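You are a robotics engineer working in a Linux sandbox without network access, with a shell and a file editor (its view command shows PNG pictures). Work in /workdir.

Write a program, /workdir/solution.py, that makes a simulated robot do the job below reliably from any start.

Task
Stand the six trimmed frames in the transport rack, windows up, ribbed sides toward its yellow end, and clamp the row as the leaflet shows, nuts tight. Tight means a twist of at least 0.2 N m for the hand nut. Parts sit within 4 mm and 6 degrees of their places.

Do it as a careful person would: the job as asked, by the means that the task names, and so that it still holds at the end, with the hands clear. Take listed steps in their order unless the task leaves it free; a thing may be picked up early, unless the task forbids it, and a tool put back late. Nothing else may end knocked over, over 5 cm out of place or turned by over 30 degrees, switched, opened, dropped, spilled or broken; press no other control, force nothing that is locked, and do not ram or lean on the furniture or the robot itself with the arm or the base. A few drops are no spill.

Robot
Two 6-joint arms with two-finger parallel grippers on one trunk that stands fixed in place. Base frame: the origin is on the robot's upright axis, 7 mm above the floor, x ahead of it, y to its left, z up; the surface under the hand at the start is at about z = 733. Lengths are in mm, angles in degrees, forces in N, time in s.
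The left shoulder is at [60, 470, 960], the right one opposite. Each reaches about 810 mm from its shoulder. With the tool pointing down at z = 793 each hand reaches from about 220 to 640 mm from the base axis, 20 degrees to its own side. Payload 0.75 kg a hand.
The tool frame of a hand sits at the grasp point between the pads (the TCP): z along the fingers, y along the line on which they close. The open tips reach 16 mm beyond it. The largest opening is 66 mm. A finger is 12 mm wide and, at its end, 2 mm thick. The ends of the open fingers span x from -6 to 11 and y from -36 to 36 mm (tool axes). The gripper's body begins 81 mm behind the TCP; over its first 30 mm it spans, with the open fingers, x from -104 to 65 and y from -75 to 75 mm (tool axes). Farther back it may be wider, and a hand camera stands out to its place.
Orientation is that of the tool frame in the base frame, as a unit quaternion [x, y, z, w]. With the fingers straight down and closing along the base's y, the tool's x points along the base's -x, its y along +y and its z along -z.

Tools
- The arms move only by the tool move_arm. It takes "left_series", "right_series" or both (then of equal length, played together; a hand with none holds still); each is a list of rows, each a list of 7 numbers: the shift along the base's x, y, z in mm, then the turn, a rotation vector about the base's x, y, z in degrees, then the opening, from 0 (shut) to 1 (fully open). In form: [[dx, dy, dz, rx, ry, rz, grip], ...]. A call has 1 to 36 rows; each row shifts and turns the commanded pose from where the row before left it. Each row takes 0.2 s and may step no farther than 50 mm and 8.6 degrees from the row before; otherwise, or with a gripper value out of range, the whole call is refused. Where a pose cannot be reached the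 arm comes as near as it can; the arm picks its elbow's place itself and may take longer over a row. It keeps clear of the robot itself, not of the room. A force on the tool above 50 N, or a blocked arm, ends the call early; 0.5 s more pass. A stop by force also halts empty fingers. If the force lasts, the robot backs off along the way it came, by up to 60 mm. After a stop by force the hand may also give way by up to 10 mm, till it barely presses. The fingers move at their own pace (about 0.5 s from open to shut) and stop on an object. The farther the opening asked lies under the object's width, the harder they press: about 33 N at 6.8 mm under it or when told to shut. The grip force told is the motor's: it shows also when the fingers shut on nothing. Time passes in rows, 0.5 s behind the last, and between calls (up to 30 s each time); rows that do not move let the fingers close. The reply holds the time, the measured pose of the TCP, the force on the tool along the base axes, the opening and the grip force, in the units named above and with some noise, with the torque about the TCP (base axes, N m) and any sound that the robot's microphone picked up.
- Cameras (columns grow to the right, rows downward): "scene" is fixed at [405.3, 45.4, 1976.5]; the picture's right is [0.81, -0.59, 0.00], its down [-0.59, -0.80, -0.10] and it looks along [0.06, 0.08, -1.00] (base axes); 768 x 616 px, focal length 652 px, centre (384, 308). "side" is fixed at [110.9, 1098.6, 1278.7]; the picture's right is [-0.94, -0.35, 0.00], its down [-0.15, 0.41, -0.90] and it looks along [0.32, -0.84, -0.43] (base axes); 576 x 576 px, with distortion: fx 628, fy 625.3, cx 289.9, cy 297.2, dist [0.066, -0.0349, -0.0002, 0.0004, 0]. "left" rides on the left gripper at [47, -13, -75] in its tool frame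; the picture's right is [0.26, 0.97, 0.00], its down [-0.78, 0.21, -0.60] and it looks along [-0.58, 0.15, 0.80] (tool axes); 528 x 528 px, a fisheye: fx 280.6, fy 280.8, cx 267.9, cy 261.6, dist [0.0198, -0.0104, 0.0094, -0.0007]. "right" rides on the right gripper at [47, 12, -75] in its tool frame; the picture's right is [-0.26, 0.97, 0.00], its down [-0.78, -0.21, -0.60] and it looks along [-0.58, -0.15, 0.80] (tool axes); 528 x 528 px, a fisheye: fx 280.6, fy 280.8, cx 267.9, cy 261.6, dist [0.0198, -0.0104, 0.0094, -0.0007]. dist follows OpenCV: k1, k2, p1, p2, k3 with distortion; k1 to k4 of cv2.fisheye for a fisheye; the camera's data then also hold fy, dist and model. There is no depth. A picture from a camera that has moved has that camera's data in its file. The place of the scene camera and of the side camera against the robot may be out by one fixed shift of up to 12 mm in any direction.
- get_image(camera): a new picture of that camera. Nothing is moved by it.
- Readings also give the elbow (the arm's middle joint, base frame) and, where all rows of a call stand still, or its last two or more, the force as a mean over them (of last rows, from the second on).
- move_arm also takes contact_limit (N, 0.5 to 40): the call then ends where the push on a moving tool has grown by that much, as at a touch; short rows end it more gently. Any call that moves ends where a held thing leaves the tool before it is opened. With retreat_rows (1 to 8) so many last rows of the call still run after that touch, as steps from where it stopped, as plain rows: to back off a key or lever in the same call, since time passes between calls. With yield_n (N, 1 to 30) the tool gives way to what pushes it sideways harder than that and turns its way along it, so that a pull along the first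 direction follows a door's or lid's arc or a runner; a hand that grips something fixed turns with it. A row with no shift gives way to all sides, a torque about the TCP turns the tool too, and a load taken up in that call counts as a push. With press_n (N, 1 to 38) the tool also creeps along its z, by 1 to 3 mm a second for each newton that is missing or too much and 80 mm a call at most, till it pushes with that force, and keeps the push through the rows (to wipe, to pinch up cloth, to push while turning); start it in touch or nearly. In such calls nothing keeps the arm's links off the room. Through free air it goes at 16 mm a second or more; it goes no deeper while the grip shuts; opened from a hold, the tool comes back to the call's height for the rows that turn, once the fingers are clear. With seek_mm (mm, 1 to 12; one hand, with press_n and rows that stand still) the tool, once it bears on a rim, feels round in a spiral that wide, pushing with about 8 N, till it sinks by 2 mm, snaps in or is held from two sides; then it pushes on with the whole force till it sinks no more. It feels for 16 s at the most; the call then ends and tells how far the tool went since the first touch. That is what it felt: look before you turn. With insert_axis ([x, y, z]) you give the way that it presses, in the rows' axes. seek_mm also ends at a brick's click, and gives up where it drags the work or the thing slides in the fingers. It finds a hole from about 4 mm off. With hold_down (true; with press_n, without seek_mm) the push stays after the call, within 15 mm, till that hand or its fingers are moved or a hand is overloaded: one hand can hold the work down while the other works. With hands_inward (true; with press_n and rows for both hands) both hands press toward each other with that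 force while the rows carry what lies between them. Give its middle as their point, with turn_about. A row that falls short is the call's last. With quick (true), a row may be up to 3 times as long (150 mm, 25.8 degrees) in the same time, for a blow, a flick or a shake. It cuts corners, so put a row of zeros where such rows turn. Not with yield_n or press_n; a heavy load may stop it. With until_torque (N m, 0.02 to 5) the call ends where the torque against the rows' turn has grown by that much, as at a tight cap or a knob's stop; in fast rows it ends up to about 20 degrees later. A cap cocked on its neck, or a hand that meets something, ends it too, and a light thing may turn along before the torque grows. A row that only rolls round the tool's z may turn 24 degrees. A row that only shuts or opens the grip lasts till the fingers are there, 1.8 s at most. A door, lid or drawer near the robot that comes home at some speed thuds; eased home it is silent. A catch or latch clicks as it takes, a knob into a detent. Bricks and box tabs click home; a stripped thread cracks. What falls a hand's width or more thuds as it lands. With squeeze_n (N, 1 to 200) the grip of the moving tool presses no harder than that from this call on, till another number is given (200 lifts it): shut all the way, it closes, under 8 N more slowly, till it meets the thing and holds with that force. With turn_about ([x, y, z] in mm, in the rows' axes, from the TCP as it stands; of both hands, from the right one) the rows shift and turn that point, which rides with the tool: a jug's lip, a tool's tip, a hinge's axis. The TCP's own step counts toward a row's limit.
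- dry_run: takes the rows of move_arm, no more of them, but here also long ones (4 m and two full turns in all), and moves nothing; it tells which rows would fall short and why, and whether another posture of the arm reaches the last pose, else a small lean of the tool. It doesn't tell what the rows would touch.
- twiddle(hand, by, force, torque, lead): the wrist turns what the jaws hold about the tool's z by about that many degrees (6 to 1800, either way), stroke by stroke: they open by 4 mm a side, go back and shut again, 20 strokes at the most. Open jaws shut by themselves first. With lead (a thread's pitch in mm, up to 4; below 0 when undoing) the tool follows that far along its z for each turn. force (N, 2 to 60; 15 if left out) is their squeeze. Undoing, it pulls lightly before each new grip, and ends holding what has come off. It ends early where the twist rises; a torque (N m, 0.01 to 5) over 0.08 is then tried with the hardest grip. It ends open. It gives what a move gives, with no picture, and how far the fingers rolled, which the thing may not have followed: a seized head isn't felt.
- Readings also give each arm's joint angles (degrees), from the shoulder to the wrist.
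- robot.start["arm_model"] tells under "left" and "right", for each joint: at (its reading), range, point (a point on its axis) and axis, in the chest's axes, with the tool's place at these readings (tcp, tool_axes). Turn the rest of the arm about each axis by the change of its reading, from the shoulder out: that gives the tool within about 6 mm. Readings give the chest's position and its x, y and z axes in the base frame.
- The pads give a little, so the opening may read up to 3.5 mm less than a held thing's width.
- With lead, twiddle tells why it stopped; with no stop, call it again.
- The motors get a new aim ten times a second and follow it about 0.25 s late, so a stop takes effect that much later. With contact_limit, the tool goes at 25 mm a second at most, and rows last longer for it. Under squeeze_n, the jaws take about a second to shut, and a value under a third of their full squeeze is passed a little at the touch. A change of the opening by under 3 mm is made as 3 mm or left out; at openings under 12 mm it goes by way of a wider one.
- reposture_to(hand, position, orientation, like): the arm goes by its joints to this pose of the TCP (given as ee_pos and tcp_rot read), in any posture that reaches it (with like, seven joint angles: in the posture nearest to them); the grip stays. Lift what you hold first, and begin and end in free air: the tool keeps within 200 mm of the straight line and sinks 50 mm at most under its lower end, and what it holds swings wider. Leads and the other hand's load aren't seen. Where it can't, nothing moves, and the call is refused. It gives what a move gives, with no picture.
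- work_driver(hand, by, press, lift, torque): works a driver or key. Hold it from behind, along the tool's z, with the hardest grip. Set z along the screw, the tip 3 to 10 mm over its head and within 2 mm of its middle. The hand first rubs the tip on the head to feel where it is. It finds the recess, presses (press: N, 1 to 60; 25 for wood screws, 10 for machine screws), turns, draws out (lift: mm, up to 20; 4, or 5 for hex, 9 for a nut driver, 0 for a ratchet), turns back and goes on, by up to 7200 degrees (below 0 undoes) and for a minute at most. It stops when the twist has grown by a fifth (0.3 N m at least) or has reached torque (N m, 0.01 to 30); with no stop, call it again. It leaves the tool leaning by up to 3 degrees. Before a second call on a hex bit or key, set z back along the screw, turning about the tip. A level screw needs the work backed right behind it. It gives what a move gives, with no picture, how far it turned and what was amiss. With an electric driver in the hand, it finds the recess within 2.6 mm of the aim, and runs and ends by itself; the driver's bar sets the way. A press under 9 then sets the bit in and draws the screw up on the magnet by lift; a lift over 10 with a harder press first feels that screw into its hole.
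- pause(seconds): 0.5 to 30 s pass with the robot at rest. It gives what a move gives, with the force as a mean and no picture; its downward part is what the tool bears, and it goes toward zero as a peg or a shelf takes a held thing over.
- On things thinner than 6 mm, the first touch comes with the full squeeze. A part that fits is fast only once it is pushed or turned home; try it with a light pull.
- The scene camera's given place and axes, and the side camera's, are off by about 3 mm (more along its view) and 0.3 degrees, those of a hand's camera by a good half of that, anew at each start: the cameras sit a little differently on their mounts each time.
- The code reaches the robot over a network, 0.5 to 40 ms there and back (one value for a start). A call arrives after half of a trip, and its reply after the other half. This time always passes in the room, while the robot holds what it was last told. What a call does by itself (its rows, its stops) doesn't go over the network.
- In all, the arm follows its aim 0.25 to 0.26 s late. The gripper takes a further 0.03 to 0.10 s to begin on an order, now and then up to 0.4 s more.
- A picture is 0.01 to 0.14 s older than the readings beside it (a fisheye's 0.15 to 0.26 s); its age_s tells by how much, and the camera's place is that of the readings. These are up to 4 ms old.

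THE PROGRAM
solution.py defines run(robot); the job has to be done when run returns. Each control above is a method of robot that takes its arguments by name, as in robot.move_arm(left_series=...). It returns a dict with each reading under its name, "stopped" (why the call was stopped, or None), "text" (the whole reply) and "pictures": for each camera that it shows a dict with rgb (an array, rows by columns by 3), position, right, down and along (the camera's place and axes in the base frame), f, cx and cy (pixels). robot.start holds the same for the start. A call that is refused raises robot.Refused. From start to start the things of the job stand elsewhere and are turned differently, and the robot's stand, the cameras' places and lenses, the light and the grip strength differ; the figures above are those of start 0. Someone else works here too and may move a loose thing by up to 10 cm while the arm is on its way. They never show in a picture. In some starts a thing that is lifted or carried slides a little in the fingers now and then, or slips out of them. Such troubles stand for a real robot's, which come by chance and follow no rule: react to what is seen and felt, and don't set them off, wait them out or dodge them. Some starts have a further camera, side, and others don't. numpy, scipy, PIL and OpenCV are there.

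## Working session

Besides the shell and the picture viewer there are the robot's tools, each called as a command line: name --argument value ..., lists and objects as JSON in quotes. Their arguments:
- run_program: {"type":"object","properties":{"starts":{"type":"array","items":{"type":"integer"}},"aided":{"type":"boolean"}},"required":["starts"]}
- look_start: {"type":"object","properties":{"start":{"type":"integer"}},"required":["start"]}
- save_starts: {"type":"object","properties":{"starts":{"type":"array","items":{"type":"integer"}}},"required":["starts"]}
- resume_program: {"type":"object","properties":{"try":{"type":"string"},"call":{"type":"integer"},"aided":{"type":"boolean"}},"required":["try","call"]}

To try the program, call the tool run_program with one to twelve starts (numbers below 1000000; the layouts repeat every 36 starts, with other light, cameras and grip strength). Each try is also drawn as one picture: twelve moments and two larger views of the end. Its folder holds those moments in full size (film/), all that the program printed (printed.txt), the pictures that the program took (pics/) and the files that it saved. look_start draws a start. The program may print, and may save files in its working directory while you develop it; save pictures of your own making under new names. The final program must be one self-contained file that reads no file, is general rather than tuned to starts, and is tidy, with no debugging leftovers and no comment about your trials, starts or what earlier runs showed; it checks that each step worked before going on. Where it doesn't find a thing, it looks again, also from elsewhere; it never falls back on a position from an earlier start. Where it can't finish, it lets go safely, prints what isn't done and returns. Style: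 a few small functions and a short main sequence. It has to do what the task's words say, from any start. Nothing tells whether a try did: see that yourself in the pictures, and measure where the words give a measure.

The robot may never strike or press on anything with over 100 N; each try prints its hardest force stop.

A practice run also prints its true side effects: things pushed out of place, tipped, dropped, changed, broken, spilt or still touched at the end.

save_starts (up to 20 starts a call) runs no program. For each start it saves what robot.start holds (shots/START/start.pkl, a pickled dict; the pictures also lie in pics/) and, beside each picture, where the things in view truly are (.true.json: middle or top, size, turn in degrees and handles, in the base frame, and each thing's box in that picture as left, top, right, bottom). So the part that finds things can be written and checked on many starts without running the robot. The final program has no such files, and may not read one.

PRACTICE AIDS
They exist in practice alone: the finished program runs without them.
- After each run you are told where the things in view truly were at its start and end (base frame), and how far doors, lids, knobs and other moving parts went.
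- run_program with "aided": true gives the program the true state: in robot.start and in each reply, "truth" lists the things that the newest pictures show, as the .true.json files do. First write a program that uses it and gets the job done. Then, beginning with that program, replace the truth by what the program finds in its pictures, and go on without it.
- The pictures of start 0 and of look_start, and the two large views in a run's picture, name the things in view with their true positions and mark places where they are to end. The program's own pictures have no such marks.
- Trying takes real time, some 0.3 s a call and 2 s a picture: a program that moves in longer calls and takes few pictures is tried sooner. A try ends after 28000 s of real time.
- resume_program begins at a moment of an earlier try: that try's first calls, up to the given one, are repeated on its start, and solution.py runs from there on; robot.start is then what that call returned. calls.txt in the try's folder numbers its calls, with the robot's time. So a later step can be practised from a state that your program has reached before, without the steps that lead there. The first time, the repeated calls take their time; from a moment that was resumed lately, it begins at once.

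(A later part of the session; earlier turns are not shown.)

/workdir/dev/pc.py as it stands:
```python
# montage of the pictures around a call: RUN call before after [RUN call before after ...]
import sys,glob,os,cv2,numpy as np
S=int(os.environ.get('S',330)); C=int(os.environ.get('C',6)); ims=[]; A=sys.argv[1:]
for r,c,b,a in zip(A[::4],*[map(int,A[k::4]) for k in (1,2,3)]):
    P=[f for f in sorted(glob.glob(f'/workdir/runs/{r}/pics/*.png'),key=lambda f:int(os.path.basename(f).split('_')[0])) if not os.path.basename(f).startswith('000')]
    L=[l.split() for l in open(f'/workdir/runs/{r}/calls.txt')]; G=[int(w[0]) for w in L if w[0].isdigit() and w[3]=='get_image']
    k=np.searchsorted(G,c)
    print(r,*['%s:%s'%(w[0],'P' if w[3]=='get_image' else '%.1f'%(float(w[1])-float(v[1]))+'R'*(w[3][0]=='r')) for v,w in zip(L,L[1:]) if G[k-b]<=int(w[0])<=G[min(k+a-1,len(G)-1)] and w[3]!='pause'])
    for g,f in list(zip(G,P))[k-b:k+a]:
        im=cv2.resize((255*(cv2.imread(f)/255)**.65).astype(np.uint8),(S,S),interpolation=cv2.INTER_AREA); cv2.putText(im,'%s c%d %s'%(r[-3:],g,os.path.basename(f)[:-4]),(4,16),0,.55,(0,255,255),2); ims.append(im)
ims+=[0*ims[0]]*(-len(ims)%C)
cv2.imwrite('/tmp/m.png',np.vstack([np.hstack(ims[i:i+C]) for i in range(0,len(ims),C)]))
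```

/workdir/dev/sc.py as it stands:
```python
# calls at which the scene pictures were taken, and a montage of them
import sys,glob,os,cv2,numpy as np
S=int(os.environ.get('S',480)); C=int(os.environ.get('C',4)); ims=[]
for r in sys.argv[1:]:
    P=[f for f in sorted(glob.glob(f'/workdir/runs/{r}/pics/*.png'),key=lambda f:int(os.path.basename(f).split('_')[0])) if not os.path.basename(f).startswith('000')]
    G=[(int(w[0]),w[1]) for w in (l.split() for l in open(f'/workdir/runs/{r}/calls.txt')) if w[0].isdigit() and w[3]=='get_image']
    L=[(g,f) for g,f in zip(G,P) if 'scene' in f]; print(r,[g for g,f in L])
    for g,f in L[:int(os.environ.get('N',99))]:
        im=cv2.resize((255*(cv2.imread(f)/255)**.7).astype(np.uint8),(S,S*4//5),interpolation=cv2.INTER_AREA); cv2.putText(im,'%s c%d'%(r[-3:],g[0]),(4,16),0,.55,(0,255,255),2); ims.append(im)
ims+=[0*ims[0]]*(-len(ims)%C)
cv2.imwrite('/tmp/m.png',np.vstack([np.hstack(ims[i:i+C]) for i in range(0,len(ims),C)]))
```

```bash
cd /workdir && cat dev/fake.py && cat mk.sh && ls runs | tail -14 && cat runs/062_start568/printed.txt && python3 dev/sc.py 062_start568
```

```text
# the whole plan on a kinematic stand-in: finds planning dead ends
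exec(open('/workdir/dev/lib.py').read())
class Rb(FR):
    def pause(s,**k): return None
    def get_image(s,**k): return s.start
def play(series,**k):
    for a,rows in series.items():
        a.world.robot.t+=.2*len(rows)+.5*(1+len(rows)//36); a.read=a.wanted; a.opening=a.jaws or {18:10.2,4:1.8,19:16}.get(a.width,a.width)
def spot(shots,thing,doubts,*l):
    w=thing.world
    if thing.carrier in w.arms: w.state[thing.error]=RNG.normal(size=6)*[.9,.4,.9,.7,.7,.5]
    return 1
def try_out(shots,kind,M): Dev.n+=1; return -Dev.n,1,M
def lower(arm,M,goal): glide(arm,raised(M,max(goal,0))@arm.grasp,4); return max(goal,0)
_tt=thread_takes
def thread_takes(arm): _tt(arm); glide(arm,raised(arm.tool,-4)); return True
_tn=turn_nut
def turn_nut(arm,nut,stroke,home,opening,friction):
    if opening: out.append('T%s%d'%(arm.name[0],len(stroke))); return _tn(arm,nut,stroke,home,opening,friction)
    nut.local[2,3]=187; return [1,1]
_take=take; _fetch=fetch; _route=route
def take(t,h): out.append(h.arm.name[0].upper()+'^'*bool(h.arm.other.held)); _take(t,h)
def fetch(w,s):
    h=_fetch(w,s)
    if s.kind=='bar': out.append('@%d/%d'%(abs((h.grasp@pose(9*Z))[0,3]),gap(h.slant,pose())[1]+.1))
    if h.cost>3: out.append('(%.0f)'%h.cost)
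    M=w.rack.pose@s.local@h.slant; e=min(h.arm.ik(raised(M,d)@h.grasp)[2] for d in (0,s.depth+10))
    if e<38: out.append('e%d'%e)
    return h
_lg=let_go
def let_go(arm,M,carrier,sigma):
    t=arm.held
    if t.kind=='frame' and M[2,1]>.9 and carrier is not arm.other:
        c=[Space(arm,t).clearance(arm.ik(raised(arm.tool,-d)),arm.width+SPARE) for d in (0,8,6,4)]
        if 0: out.append('d'+str(np.round(c).astype(int).tolist()))
    _lg(arm,M,carrier,sigma)
_sr=slide_rack
def slide_rack(w,y): x=w.rack.pose[0,3]; _sr(w,y); out.append('<%d:%d>'%(y[0],w.rack.pose[0,3]-x))
def route(a,g):
    t=time.time(); r=_route(a,g)
    if time.time()-t>5: out.append('[%ds,%d]'%(time.time()-t,len(r)))
    return r
if os.environ.get('V'):
    _ho=holds_at
    def hd(h,M): T=M@h.grasp; return '%s at%s z%s q%s c%.1f'%(h.arm.name[0],place_of(h.grasp@pose(9*Z)).round().astype(int),T[:3,2].round(1),h.arm.ik(T).astype(int),h.cost)
    def holds_at(t,M,*a,only=None):
        r=_ho(t,M,*a,only=only); V.append('%s %s %s %d %s'%(t.kind,place_of(M).astype(int),'only' if only else '',len(r),[hd(h,M) for h in sorted(r.values(),key=first)[:2]])); return r
    _be=next_exchanges
    def next_exchanges(*a,**k): rs=_be(*a,**k); r=rs and rs[0]; V.append('EX '+(str(r.in_air)+' %.1f '%r.cost+hd(r.old,r.pose)+' > '+hd(r.new,r.pose) if r else "none")); return rs
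V=[]
KINDS=os.environ.get('K','frame pad tube bar nut').split()
note=Arm.note
for st in eval(sys.argv[1]):
    Arm.note=note; w=fake_world(st); w.rack_home=place_of(w.rack.pose); w.robot=Rb(st); Arm.note=lambda s,r:None; out=[]; t0=time.time(); RNG=np.random.default_rng(int(os.environ.get('SEED',0)))
    for a in w.arms: a.read=a.wanted=AWAY; a.command=a.fk(AWAY); Shot(w,a)
    for seat in SEATS+[None]:
        out.append(' '+(seat.kind[0] if seat else ''))
        V.clear()
        try:
            if not seat:
                for n in w.all('nut')*('nut' in KINDS): tighten(n)
                return_rack(w); out.append(' off%.0f'%norm(w.rack_home-place_of(w.rack.pose)))
                for a in w.arms: travel(a,AWAY)
                continue
            if seat.kind=='frame' and 'nut' in KINDS: clear_behind_rack(w)
            if seat.kind in('bar','nut'): draw_rack_near(w,seat,45 if seat.kind=='bar' else 35)
            if seat.kind in KINDS: fill(w,seat); continue
        except Trouble as e: V and print(*V[:9],sep='\n'); out.append('XXX<%s @%s>'%(e,' '.join(f.name for f in traceback.extract_tb(e.__traceback__)[1:4])))
        if not seat or all(t.seat for t in w.all(seat.kind)): continue
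        thing=next((a.held for a in w.arms if a.held),None) or min((t for t in w.all(seat.kind) if not t.seat),key=lambda t:gap(t.pose,w.rack.pose@seat.local)[0])
        for a in w.arms: a.held=None; a.read=a.wanted=AWAY; a.command=a.fk(AWAY)
        thing.put(w.rack.pose@seat.local,w.rack,IN_RACK); thing.seat=seat
    print(st,''.join(out),'%.0f/%.0f'%(time.time()-t0,w.robot.t),flush=True)
#!/bin/bash
cd /workdir/src; cat [1-9]_*.py "$@" > ../solution.py; python3 -m py_compile ../solution.py; rm -rf ../__pycache__
062_start557
062_start558
062_start559
062_start560
062_start561
062_start562
062_start563
062_start564
062_start565
062_start566
062_start567
062_start568
063_start567
064_start567
Trouble: a frame is not where it should be
Trouble: a frame is not where it should be
Trouble: a frame is not where it should be
Trouble: a frame is not where it should be
Trouble: a frame is not where it should be
Trouble: stopped in row 4 (right hand): the held thing left the tool; the commanded pose is now the measured one
The row is clamped.
062_start568 [(5, '8.8'), (205, '394.2'), (294, '559.6'), (385, '727.7'), (477, '894.0'), (569, '1065.0'), (1382, '2794.3')]
```

```bash
cd /workdir && cat src/5_find.py; cat /tmp/chk.py | head -40; ls runs/062_start568
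```

```text
# ---------------------------------------------------------------- finding the things

AWAY = np.array([-45., -20, 100, 0, 90, 0])
LOOKOUTS = [((330, 560), (330, 480), -60), ((470, 620), (470, 560), 0), ((490, 540), (490, 500), 40),
            ((470, 460), (470, 440), 80), ((490, 380), (490, 380), 120), ((470, 300), (470, 320), 60),
            ((320, 380), (330, 340), -40), ((330, 200), (460, 0), -100), ((400, 130), (460, 20), 0),
            ((520, 210), (540, 60), 120)]


def lookout(arm, eye, target, roll):
    """A posture in which the camera looks down on the table from above all things."""
    table, side = place_of(arm.world.table), np.array([1, -arm.side, 1])
    postures = aimed(arm, table + side * (*eye, 400) + RNG.normal(size=(400, 3)) * 8, table + side * (*target, 0))
    postures = sorted(postures[in_reach(postures)], key=lambda q: abs(q[5] - roll))
    high = (q for q in postures if all(np.vstack(arm.blocks(on_way, 66)[:-1])[:, 2].min() > table[2] + 290
                                       for on_way in np.linspace(arm.q, q, 10)[1:]))
    return next(high, arm.q)


def survey(world):
    """Pictures of the whole table: by the scene camera, then by both hands as they sweep over it."""
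    follow({arm: [np.r_[arm.q[0], AWAY[1:]], AWAY] for arm in world.arms}, 50)
    shots = [Shot(world)]
    for views in zip(LOOKOUTS, LOOKOUTS[::-1]):
        follow({arm: [lookout(arm, *view)] for arm, view in zip(world.arms, views)}, 60)
        for arm in world.arms:
            arm.learn()
            shots.append(Shot(world, arm))
    return shots


def paints_in(shot):
    """The paint of each pixel; WALL where the view is not clear."""
    def looks(rgb):
        return np.concatenate([6 * unit(rgb + 8), np.log(norm(rgb, axis=-1, keepdims=True) + 20)], -1)

    table = table_colour(shot)
    samples = np.vstack([table / 2, table, COLOURS[BLACK:STEEL]])
    return cKDTree(looks(samples)).query(looks(shot.rgb))[1].clip(TABLE) * shot.clear


def table_colour(shot):
    rgb = np.vstack([shot.rgb[::4, ::4].reshape(-1, 3), shot.world.colours[TABLE]])
    return np.median(rgb[(rgb[:, 0] < .7 * rgb[:, 1]) & (rgb[:, 1] > 45)], axis=0)


class Evidence:
    """For each cell of the space over the table, how well the pictures agree on each paint."""
    LOW, CELL, COUNT = np.array([130, -720, 7]), np.array([5, 5, 14]), np.array([175, 295, 13])

    def __init__(self, shots):
        self.shots, self.world, self.table = shots, shots[0].world, shots[0].world.table
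        self.cells = self.LOW + self.CELL * grid(*map(np.arange, self.COUNT))
        votes = np.zeros((len(self.cells), len(COLOURS)), np.float32)
        for shot in shots:
            paints = paints_in(shot)
            column, row = np.int32(shot.pixels(apply(self.table, self.cells)) + .5).clip(0, np.flip(paints.shape) - 1).T
            votes[np.arange(len(votes)), paints[row, column]] += 1
        share = votes / (votes[:, TABLE:].sum(1, keepdims=True) + .05 * len(shots))
        share[:, [BLACK, WHITE, GREY]] += share[:, [GREY, GREY, WHITE]] * [.3, .7, .7]
        self.value = share - np.minimum(4 * share[:, [TABLE]], 1) * (share + .3)
        bare = cv2.erode(np.uint8(share[:, TABLE].reshape(self.COUNT)[..., 0] > .5), None)
        patches = cv2.findContours(bare, cv2.RETR_EXTERNAL, cv2.CHAIN_APPROX_SIMPLE)[0]
        rims = [patch[:, 0, ::-1] for patch in patches if cv2.contourArea(patch) > 1000]
        if not rims:
            raise Trouble("the table is not to be seen")
        self.rim = self.LOW[:2] + self.CELL[:2] * np.vstack(rims)

    def vacant(self, ruled_out, overhang, bases):
        """For each cell: is it over the bare work top or one of these bases, and not over a place that is ruled out?"""
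        plan, top = np.zeros(self.COUNT[:2], np.uint8), np.vstack([self.rim, self.rim + (overhang, 0)])
        known = [apply(thing.pose, thing.shape.corners) for thing in self.world.things if thing.kind not in bases]
        for area in [top] + known + ruled_out:
            corners = np.int32((area[:, :2] - self.LOW[:2]) / self.CELL[:2] + .5)
            cv2.fillConvexPoly(plan, cv2.convexHull(corners[:, ::-1].copy()), int(area is top))
        return np.repeat(plan.ravel(), self.COUNT[2])[:, None]

    def index(self, points):
        steps = np.int32((points - self.LOW) / self.CELL + .5)
        return np.ravel_multi_index(np.moveaxis(steps, -1, 0), self.COUNT, mode="clip")

    def search(self, shape, rest, ruled_out):
        """Score and pose of the best place for a shape that rests this way: its paint inside it, not around it."""
        bases = ["board", "rack"] if apply(rest, shape.corners)[:, 2].min() > FLOOR else ["board"]
        value = np.where(self.vacant(ruled_out, 150 if shape is SHAPES["leaflet"] else 15, bases), self.value, -.3)
        pairs, paints = self.probes(shape, rest)
        likely = (self.cells[:, 2] <= pairs[0, :, 2].max() + 1) * value[:, paints[0]].clip(0) ** 3 + 1e-9
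        poses = pose(RNG.choice(self.cells, 15000, p=likely / likely.sum()) * (1, 1, 0))
        anchors = RNG.choice(pairs[0, paints == paints[0]], len(poses))
        poses = (poses @ turn(Z, RNG.uniform(0, 360, len(poses))) @ pose(anchors * (-1, -1, 0)))[:, None]
        for used, kept in zip((18, 36, 60, 90, 120, 240, 360, 360, 360), (200, 80, 40, 20, 8, 4, 2, 1, 1)):
            inside, outside = (value[self.index(apply(poses, side[:used])), paints[:used]] for side in pairs)
            scores = (inside - outside / 2).mean(2)
            best = poses[np.arange(len(poses)), scores.argmax(1)][np.argsort(-scores.max(1))[:kept]]
            spread = (np.arange(30) > 0) * 120 / used ** .5
            x, y, angle = RNG.normal(size=(3, kept, 30)) * RNG.random((3, kept, 30)) * spread
            angle = angle * 80 / np.ptp(shape.corners) + 180 * (np.arange(30) > 26)
            poses = best[:, None] @ pose(np.stack([x, y, 0 * x], -1), angle[..., None] * Z)
        return scores.max(), self.table @ best[0] @ rest

    def probes(self, shape, rest):
        """Pairs of points just inside and just outside the shape, as many across each of its axes, and their paints."""
        corners = apply(rest, shape.corners)
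        points = RNG.uniform(corners.min(0), corners.max(0), (20000, 3))
        points[:, 2] = self.cells[self.index(points), 2]
        inside, axes = apply(inv(rest), points), RNG.integers(3, size=len(points))
        outside = inside + np.eye(3)[axes] * RNG.choice([-12, 12], (len(points), 1))
        across = (shape.distance(inside) < 0) & (shape.distance(outside) > 1) & (apply(rest, outside)[:, 2] > 0)
        paints = shape.paint[(abs(inside[:, None] - shape.mid) - shape.half).max(2).argmin(1)]
        paints = np.where(paints == YELLOW, YELLOW, shape.paint[0])
        groups = [np.flatnonzero(across & (paints == paint) & (axes == axis))
                  for paint in np.unique(paints)[::-1] for axis in range(3)]
        some = np.transpose([np.resize(group, 360) for group in groups if len(group)]).ravel()
        return apply(rest, np.array([inside[some], outside[some]])), paints[some]


def resting(kind, tip=0, height=0):
    """The pose of a thing that is tipped about its x and rests over the table's origin."""
    return pose((height - apply(turn(X, tip), SHAPES[kind].corners)[:, 2].min()) * Z) @ turn(X, tip)


STOCK = {"rack": (1, [(0,)]), "leaflet": (1, [(60,)]), "pad": (2, [(0,)]), "bar": (1, [(0,)]),
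         "frame": (6, [(90,), (0,)]), "board": (1, [(0,)]), "tube": (2, [(0, 10), (90,)]), "nut": (2, [(0,)])}
TOPPLED = (180, WALLS)
ON_TABLE = np.array([2, 2, 0, 0, 0, 1])


def nearest(shots, M):
    return sorted(shots, key=lambda shot: shot.distance(M))


def leeway(M):
    """How a loose thing may differ from a pose: in all ways unless it lies level."""
    return ON_TABLE + (abs(M[2, :3]).max() < 1 - 1e-9)


def lookalikes(thing):
    """A loose frame has much the same outline when it faces the other way; only a fall lays it face down."""
    M, world = thing.pose, thing.world
    height = (M - world.table)[2, 3] if thing.kind == "frame" else np.inf
    if M[2, 1] > .9 and height < 81:
        return [M, M @ pose(-14 * Z, 180 * Y)]
    return [M, M @ turn(Y, 180)] if height < WALLS + 22 and world.setbacks else [M]


def try_out(shots, kind, M):
    """Fit a thing to the edges near a pose; returns a score, the share of edges that fit, and the pose."""
    world = shots[0].world
    before, world.cov = (world.state.copy(), world.cov), world.cov / 1000
    thing = Thing(world, kind, M, 4 * leeway(M))
    near = nearest(shots, M)[:10]
    hunt(near, [thing])
    fitting = fitting_edges(near, [thing])
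    M = world.things.pop().pose
    world.state, world.cov = before
    fitting *= all(gap(M, other.pose)[0] > 10 for other in world.all(kind) if other.seat)
    return (fitting - .4).sum(), fitting.sum() / (len(fitting) + 30), M


def pick_out(evidence, kind, guesses=()):
    """Add the most convincing thing of this kind to the world, if there is one."""
    shape, tried = SHAPES[kind], [try_out(evidence.shots, kind, M) for M in guesses]
    ways = STOCK[kind][1] + [TOPPLED] * (kind == "frame" and evidence.world.setbacks > 0)
    while len(tried) < 5 and max(tried, key=first, default=(0, 0))[1] < .6 - .05 * len(tried):
        ruled_out = [apply(M, shape.corners) for _, share, M in tried[len(guesses):] if share < .2 or len(tried) == 3]
        score, M = max((evidence.search(shape, resting(kind, *way), ruled_out) for way in ways), key=first)
        tried.append(try_out(evidence.shots, kind, M) if score > .16 else (-np.inf, 0, M))
    _, share, M = max(tried, key=first)
    if share > .35:
        Thing(evidence.world, kind, M, 4 * leeway(M))


def refit(world, shots):
    for thing in world.things:
        if not thing.seat:
            thing.doubt(6, 2)
    for shot in nearest(shots, world.rack.pose):
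        absorb([shot])


def complete(evidence, kinds, seats=()):
    for kind in kinds:
        for _ in range(STOCK[kind][0] - len(evidence.world.all(kind))):
            pick_out(evidence, kind, [evidence.world.rack.pose @ seat.local for seat in seats if seat.kind == kind])


def find_things(world, shots, kinds, seats=()):
    """Confirm each loose thing where it was or find it anew, and add missing ones, which may be in these seats."""
    evidence = Evidence(shots)
    world.area = Delaunay(evidence.rim)
    for _ in range(2):
        for thing in [thing for thing in world.things[1:] if not thing.seat]:
            world.things.remove(thing)
            pick_out(evidence, thing.kind, lookalikes(thing))
        complete(evidence, kinds, seats)


def get_bearings(world, shots):
    """Calibrate the arms from scratch, first by what the scene camera shows, then by the brighter things."""
    world.things, world.state, world.cov = [], 0 * world.state, world.first_cov.copy()
    world.colours[TABLE] = table_colour(shots[0])
    complete(Evidence(shots[:1]), ["rack", "leaflet", "bar", "pad", "board", "nut"])
    if not world.all("rack"):
        raise Trouble("the rack is not to be seen")
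    spot(shots[:1], world.rack, [(10, 3)] * 3)
    for arm in world.arms:
        own = [shot for shot in nearest(shots, world.rack.pose) if shot.arm is arm]
        hunt(own, world.things)
        for shot in own:
            absorb([shot])
    find_things(world, shots, [kind for kind in STOCK if kind != "frame"])
    world.cov, world.rack_home = world.first_cov.copy(), place_of(world.rack.pose)


import numpy as np
# start: rack start xy | rack end | frames | pads | tubes | bar | nuts  (x y z turn), from the reply
D={506:"578 -31|548 -31 843 -93|547 74 836 -3,545 32 836 -3,543 -10 836 -3,541 -52 836 -3,539 -93 836 -3,537 -135 836 -3|556 107 806 87,542 -170 806 -92|539 -199 840 0,556 137 840 0|548 -31 920 -93|556 137 936 0,540 -199 936 0",
507:"537 -63|529 -67 826 102|541 -86 819 -168,532 -46 819 -168,523 -4 819 -168,514 37 819 -168,550 -126 819 -168,558 -167 819 -168|501 68 789 102,559 -202 789 -78|494 98 822 0,563 -231 822 0|529 -67 902 -78|564 -231 918 0,494 97 918 0",
508:"532 -22|534 -18 831 -103|551 85 824 -13,542 45 824 -13,532 3 824 -13,523 -37 824 -13,503 -119 824 -13,514 -79 824 -13|565 117 794 77,502 -153 794 -103|496 -182 827 0,571 145 827 0|534 -19 907 -103|571 146 923 0,496 -182 923 0",
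509:"512 -42|509 -44 840 -91|505 61 833 -1,504 20 833 -1,503 -23 833 -1,502 -64 833 -1,501 -148 833 -1,502 -107 833 -1|510 95 803 89,505 -182 803 -91|506 -211 836 0,512 124 836 0|509 -44 916 -91|512 124 932 0,506 -212 932 0",
510:"573 42|557 36 843 -101|570 141 836 -12,562 99 836 -11,554 59 836 -12,546 17 836 -12,529 -65 836 -12,537 -24 836 -11|583 172 806 79,531 -100 806 -101|524 -129 839 0,590 200 839 0|557 36 919 -101|590 201 935 0,524 -129 935 0",
511:"570 -23|557 -24 831 -100|569 80 824 -10,562 39 824 -10,555 -3 824 -10,548 -43 824 -10,534 -126 824 -10,541 -85 824 -10|582 112 794 80,535 -161 794 -100|528 -190 827 0,586 141 827 0|557 -25 907 80|586 141 923 0,529 -190 923 0",
512:"585 -24|556 -21 826 -90|550 83 819 0,550 41 819 0,550 -1 819 0,550 -43 819 0,549 -127 819 0,550 -85 819 0|557 117 789 89,556 -161 789 -90|554 -190 823 0,556 146 823 0|556 -21 903 -90|556 147 919 0,555 -189 919 0",
513:"487 42|485 42 840 -81|462 144 833 10,468 103 833 9,475 61 833 9,482 20 833 9,489 -20 833 9,495 -63 833 9|463 179 803 99,507 -94 803 -81|512 -123 836 0,458 209 836 0|485 42 916 -81|512 -124 932 0,458 208 932 0",
514:"477 -32|474 -32 837 -83|455 71 830 7,461 30 830 7,465 -12 830 7,471 -53 830 7,476 -94 830 7,481 -136 830 7|457 106 800 97,492 -169 800 -83|495 -198 833 0,453 135 833 0|475 -31 913 -83|495 -198 929 0,454 135 929 0",
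515:"568 -122|554 -122 844 -76|524 -22 837 14,534 -63 837 13,544 -104 837 14,554 -144 837 14,574 -225 837 14,564 -185 837 14|523 12 807 104,588 -256 807 -76|594 -286 841 0,514 41 841 0|554 -123 921 104|514 41 937 0,594 -286 937 0",
517:"570 7|567 14 825 -74|531 112 818 16,543 72 818 16,554 32 818 16,566 -8 818 16,589 -89 818 16,577 -48 818 16|529 147 788 105,604 -120 788 -74|612 -148 821 0,521 175 821 0|567 14 901 -74|521 176 917 0,612 -148 917 0",
518:"532 12|529 26 832 -89|521 131 825 1,522 89 825 1,523 48 825 1,523 5 825 1,523 -36 825 1,524 -79 825 1|527 165 795 90,531 -112 795 -89|531 -141 829 0,527 194 829 0|529 26 909 -90|530 -142 925 0,527 194 925 0"}
for s,t in D.items():
    s0,R,F,P,T,B,N=[np.array([[float(v) for v in r.split()] for r in g.split(',')]) for g in t.split('|')]; R=R[0]; c,n=np.cos(np.radians(R[3])),np.sin(np.radians(R[3]))
    def off(A,G):
        L=(A[:,:3]-R[:3])@np.array([[c,-n,0],[n,c,0],[0,0,1]]); return np.linalg.norm(L[np.argsort(L[:,0])]-G,axis=1).max()
    print(s,'rack moved %2.0f'%np.linalg.norm(R[:2]-s0[0]),'frames %.1f mm %.0f deg'%(off(F,[(x,-7,-7) for x in range(-105,106,42)]),abs((F[:,3]-R[3]-90+180)%360-180).max()),'pads %.1f'%off(P,[(-138,0,-37),(138,0,-37)]),'tubes %.1f'%off(T,[(-168,0,-3.7),(168,0,-3.7)]),'bar %.1f'%off(B,[(0,0,76.3)]),'nut-bar',N[:,2]-B[0,2])
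calls.txt
film
film.png
pics
printed.txt
solution.py
```

```bash
cd /workdir && python3 dev/sc.py 062_start568 && cp /tmp/m.png /tmp/m1.png && S=330 C=6 python3 dev/pc.py 062_start568 205 45 0 && cp /tmp/m.png /tmp/m2.png
```

```text
062_start568 [(5, '8.8'), (205, '394.2'), (294, '559.6'), (385, '727.7'), (477, '894.0'), (569, '1065.0'), (1382, '2794.3')]
062_start568 8:P 10:P 11:2.9 13:P 15:P 16:3.7 18:P 20:P 21:2.4 23:P 25:P 26:2.3 28:P 30:P 31:2.1 33:P 35:P 36:2.3 38:P 40:P 41:2.3 43:P 45:P 46:3.4 48:P 50:P 51:2.7 53:P 55:P 56:33.0 58:P 59:2.8 60:3.1 61:1.1 63:P 64:4.5 65:2.6 66:1.4 67:3.5 68:1.2 70:P 71:2.0 72:2.5 73:1.2 74:1.5 75:2.9 77:P 78:6.8 79:3.9 80:2.1 81:5.6 83:P 84:2.3 85:3.5 87:P 89:P 90:4.1 91:1.1 92:1.1 93:1.1 94:1.1 95:1.2 96:1.1 97:1.1 98:2.1 99:1.3 100:1.5 101:1.1 102:3.0 103:1.3 104:3.1 105:2.5 106:3.0 107:1.5 109:P 110:2.9 111:3.1 112:1.1 114:P 115:6.5 117:P 118:3.7 120:P 121:5.4 122:5.4 123:1.5 124:2.3 126:P 127:2.3 128:1.1 129:1.1 130:2.5 131:1.5 132:3.0 134:P 135:2.8 136:5.7 137:5.3 139:P 140:2.0 141:4.8 143:P 144:2.1 145:2.1 146:1.5 147:3.8 148:3.7 150:P 151:2.2 152:5.8 153:2.8 154:5.3 155:2.1 156:5.0 157:1.5 158:1.5 160:P 161:2.2 162:3.7 164:P 166:P 167:4.3 168:1.1 169:1.1 170:1.2 171:2.1 172:1.7 173:1.3 174:1.1 175:1.1 176:3.0 177:1.1 178:3.1 179:2.7 180:1.6 182:P 183:3.0 185:P 186:9.5 187:3.1 189:P 190:2.4 192:P 193:10.5 194:2.5 195:2.3 197:P 198:3.6 200:P
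```

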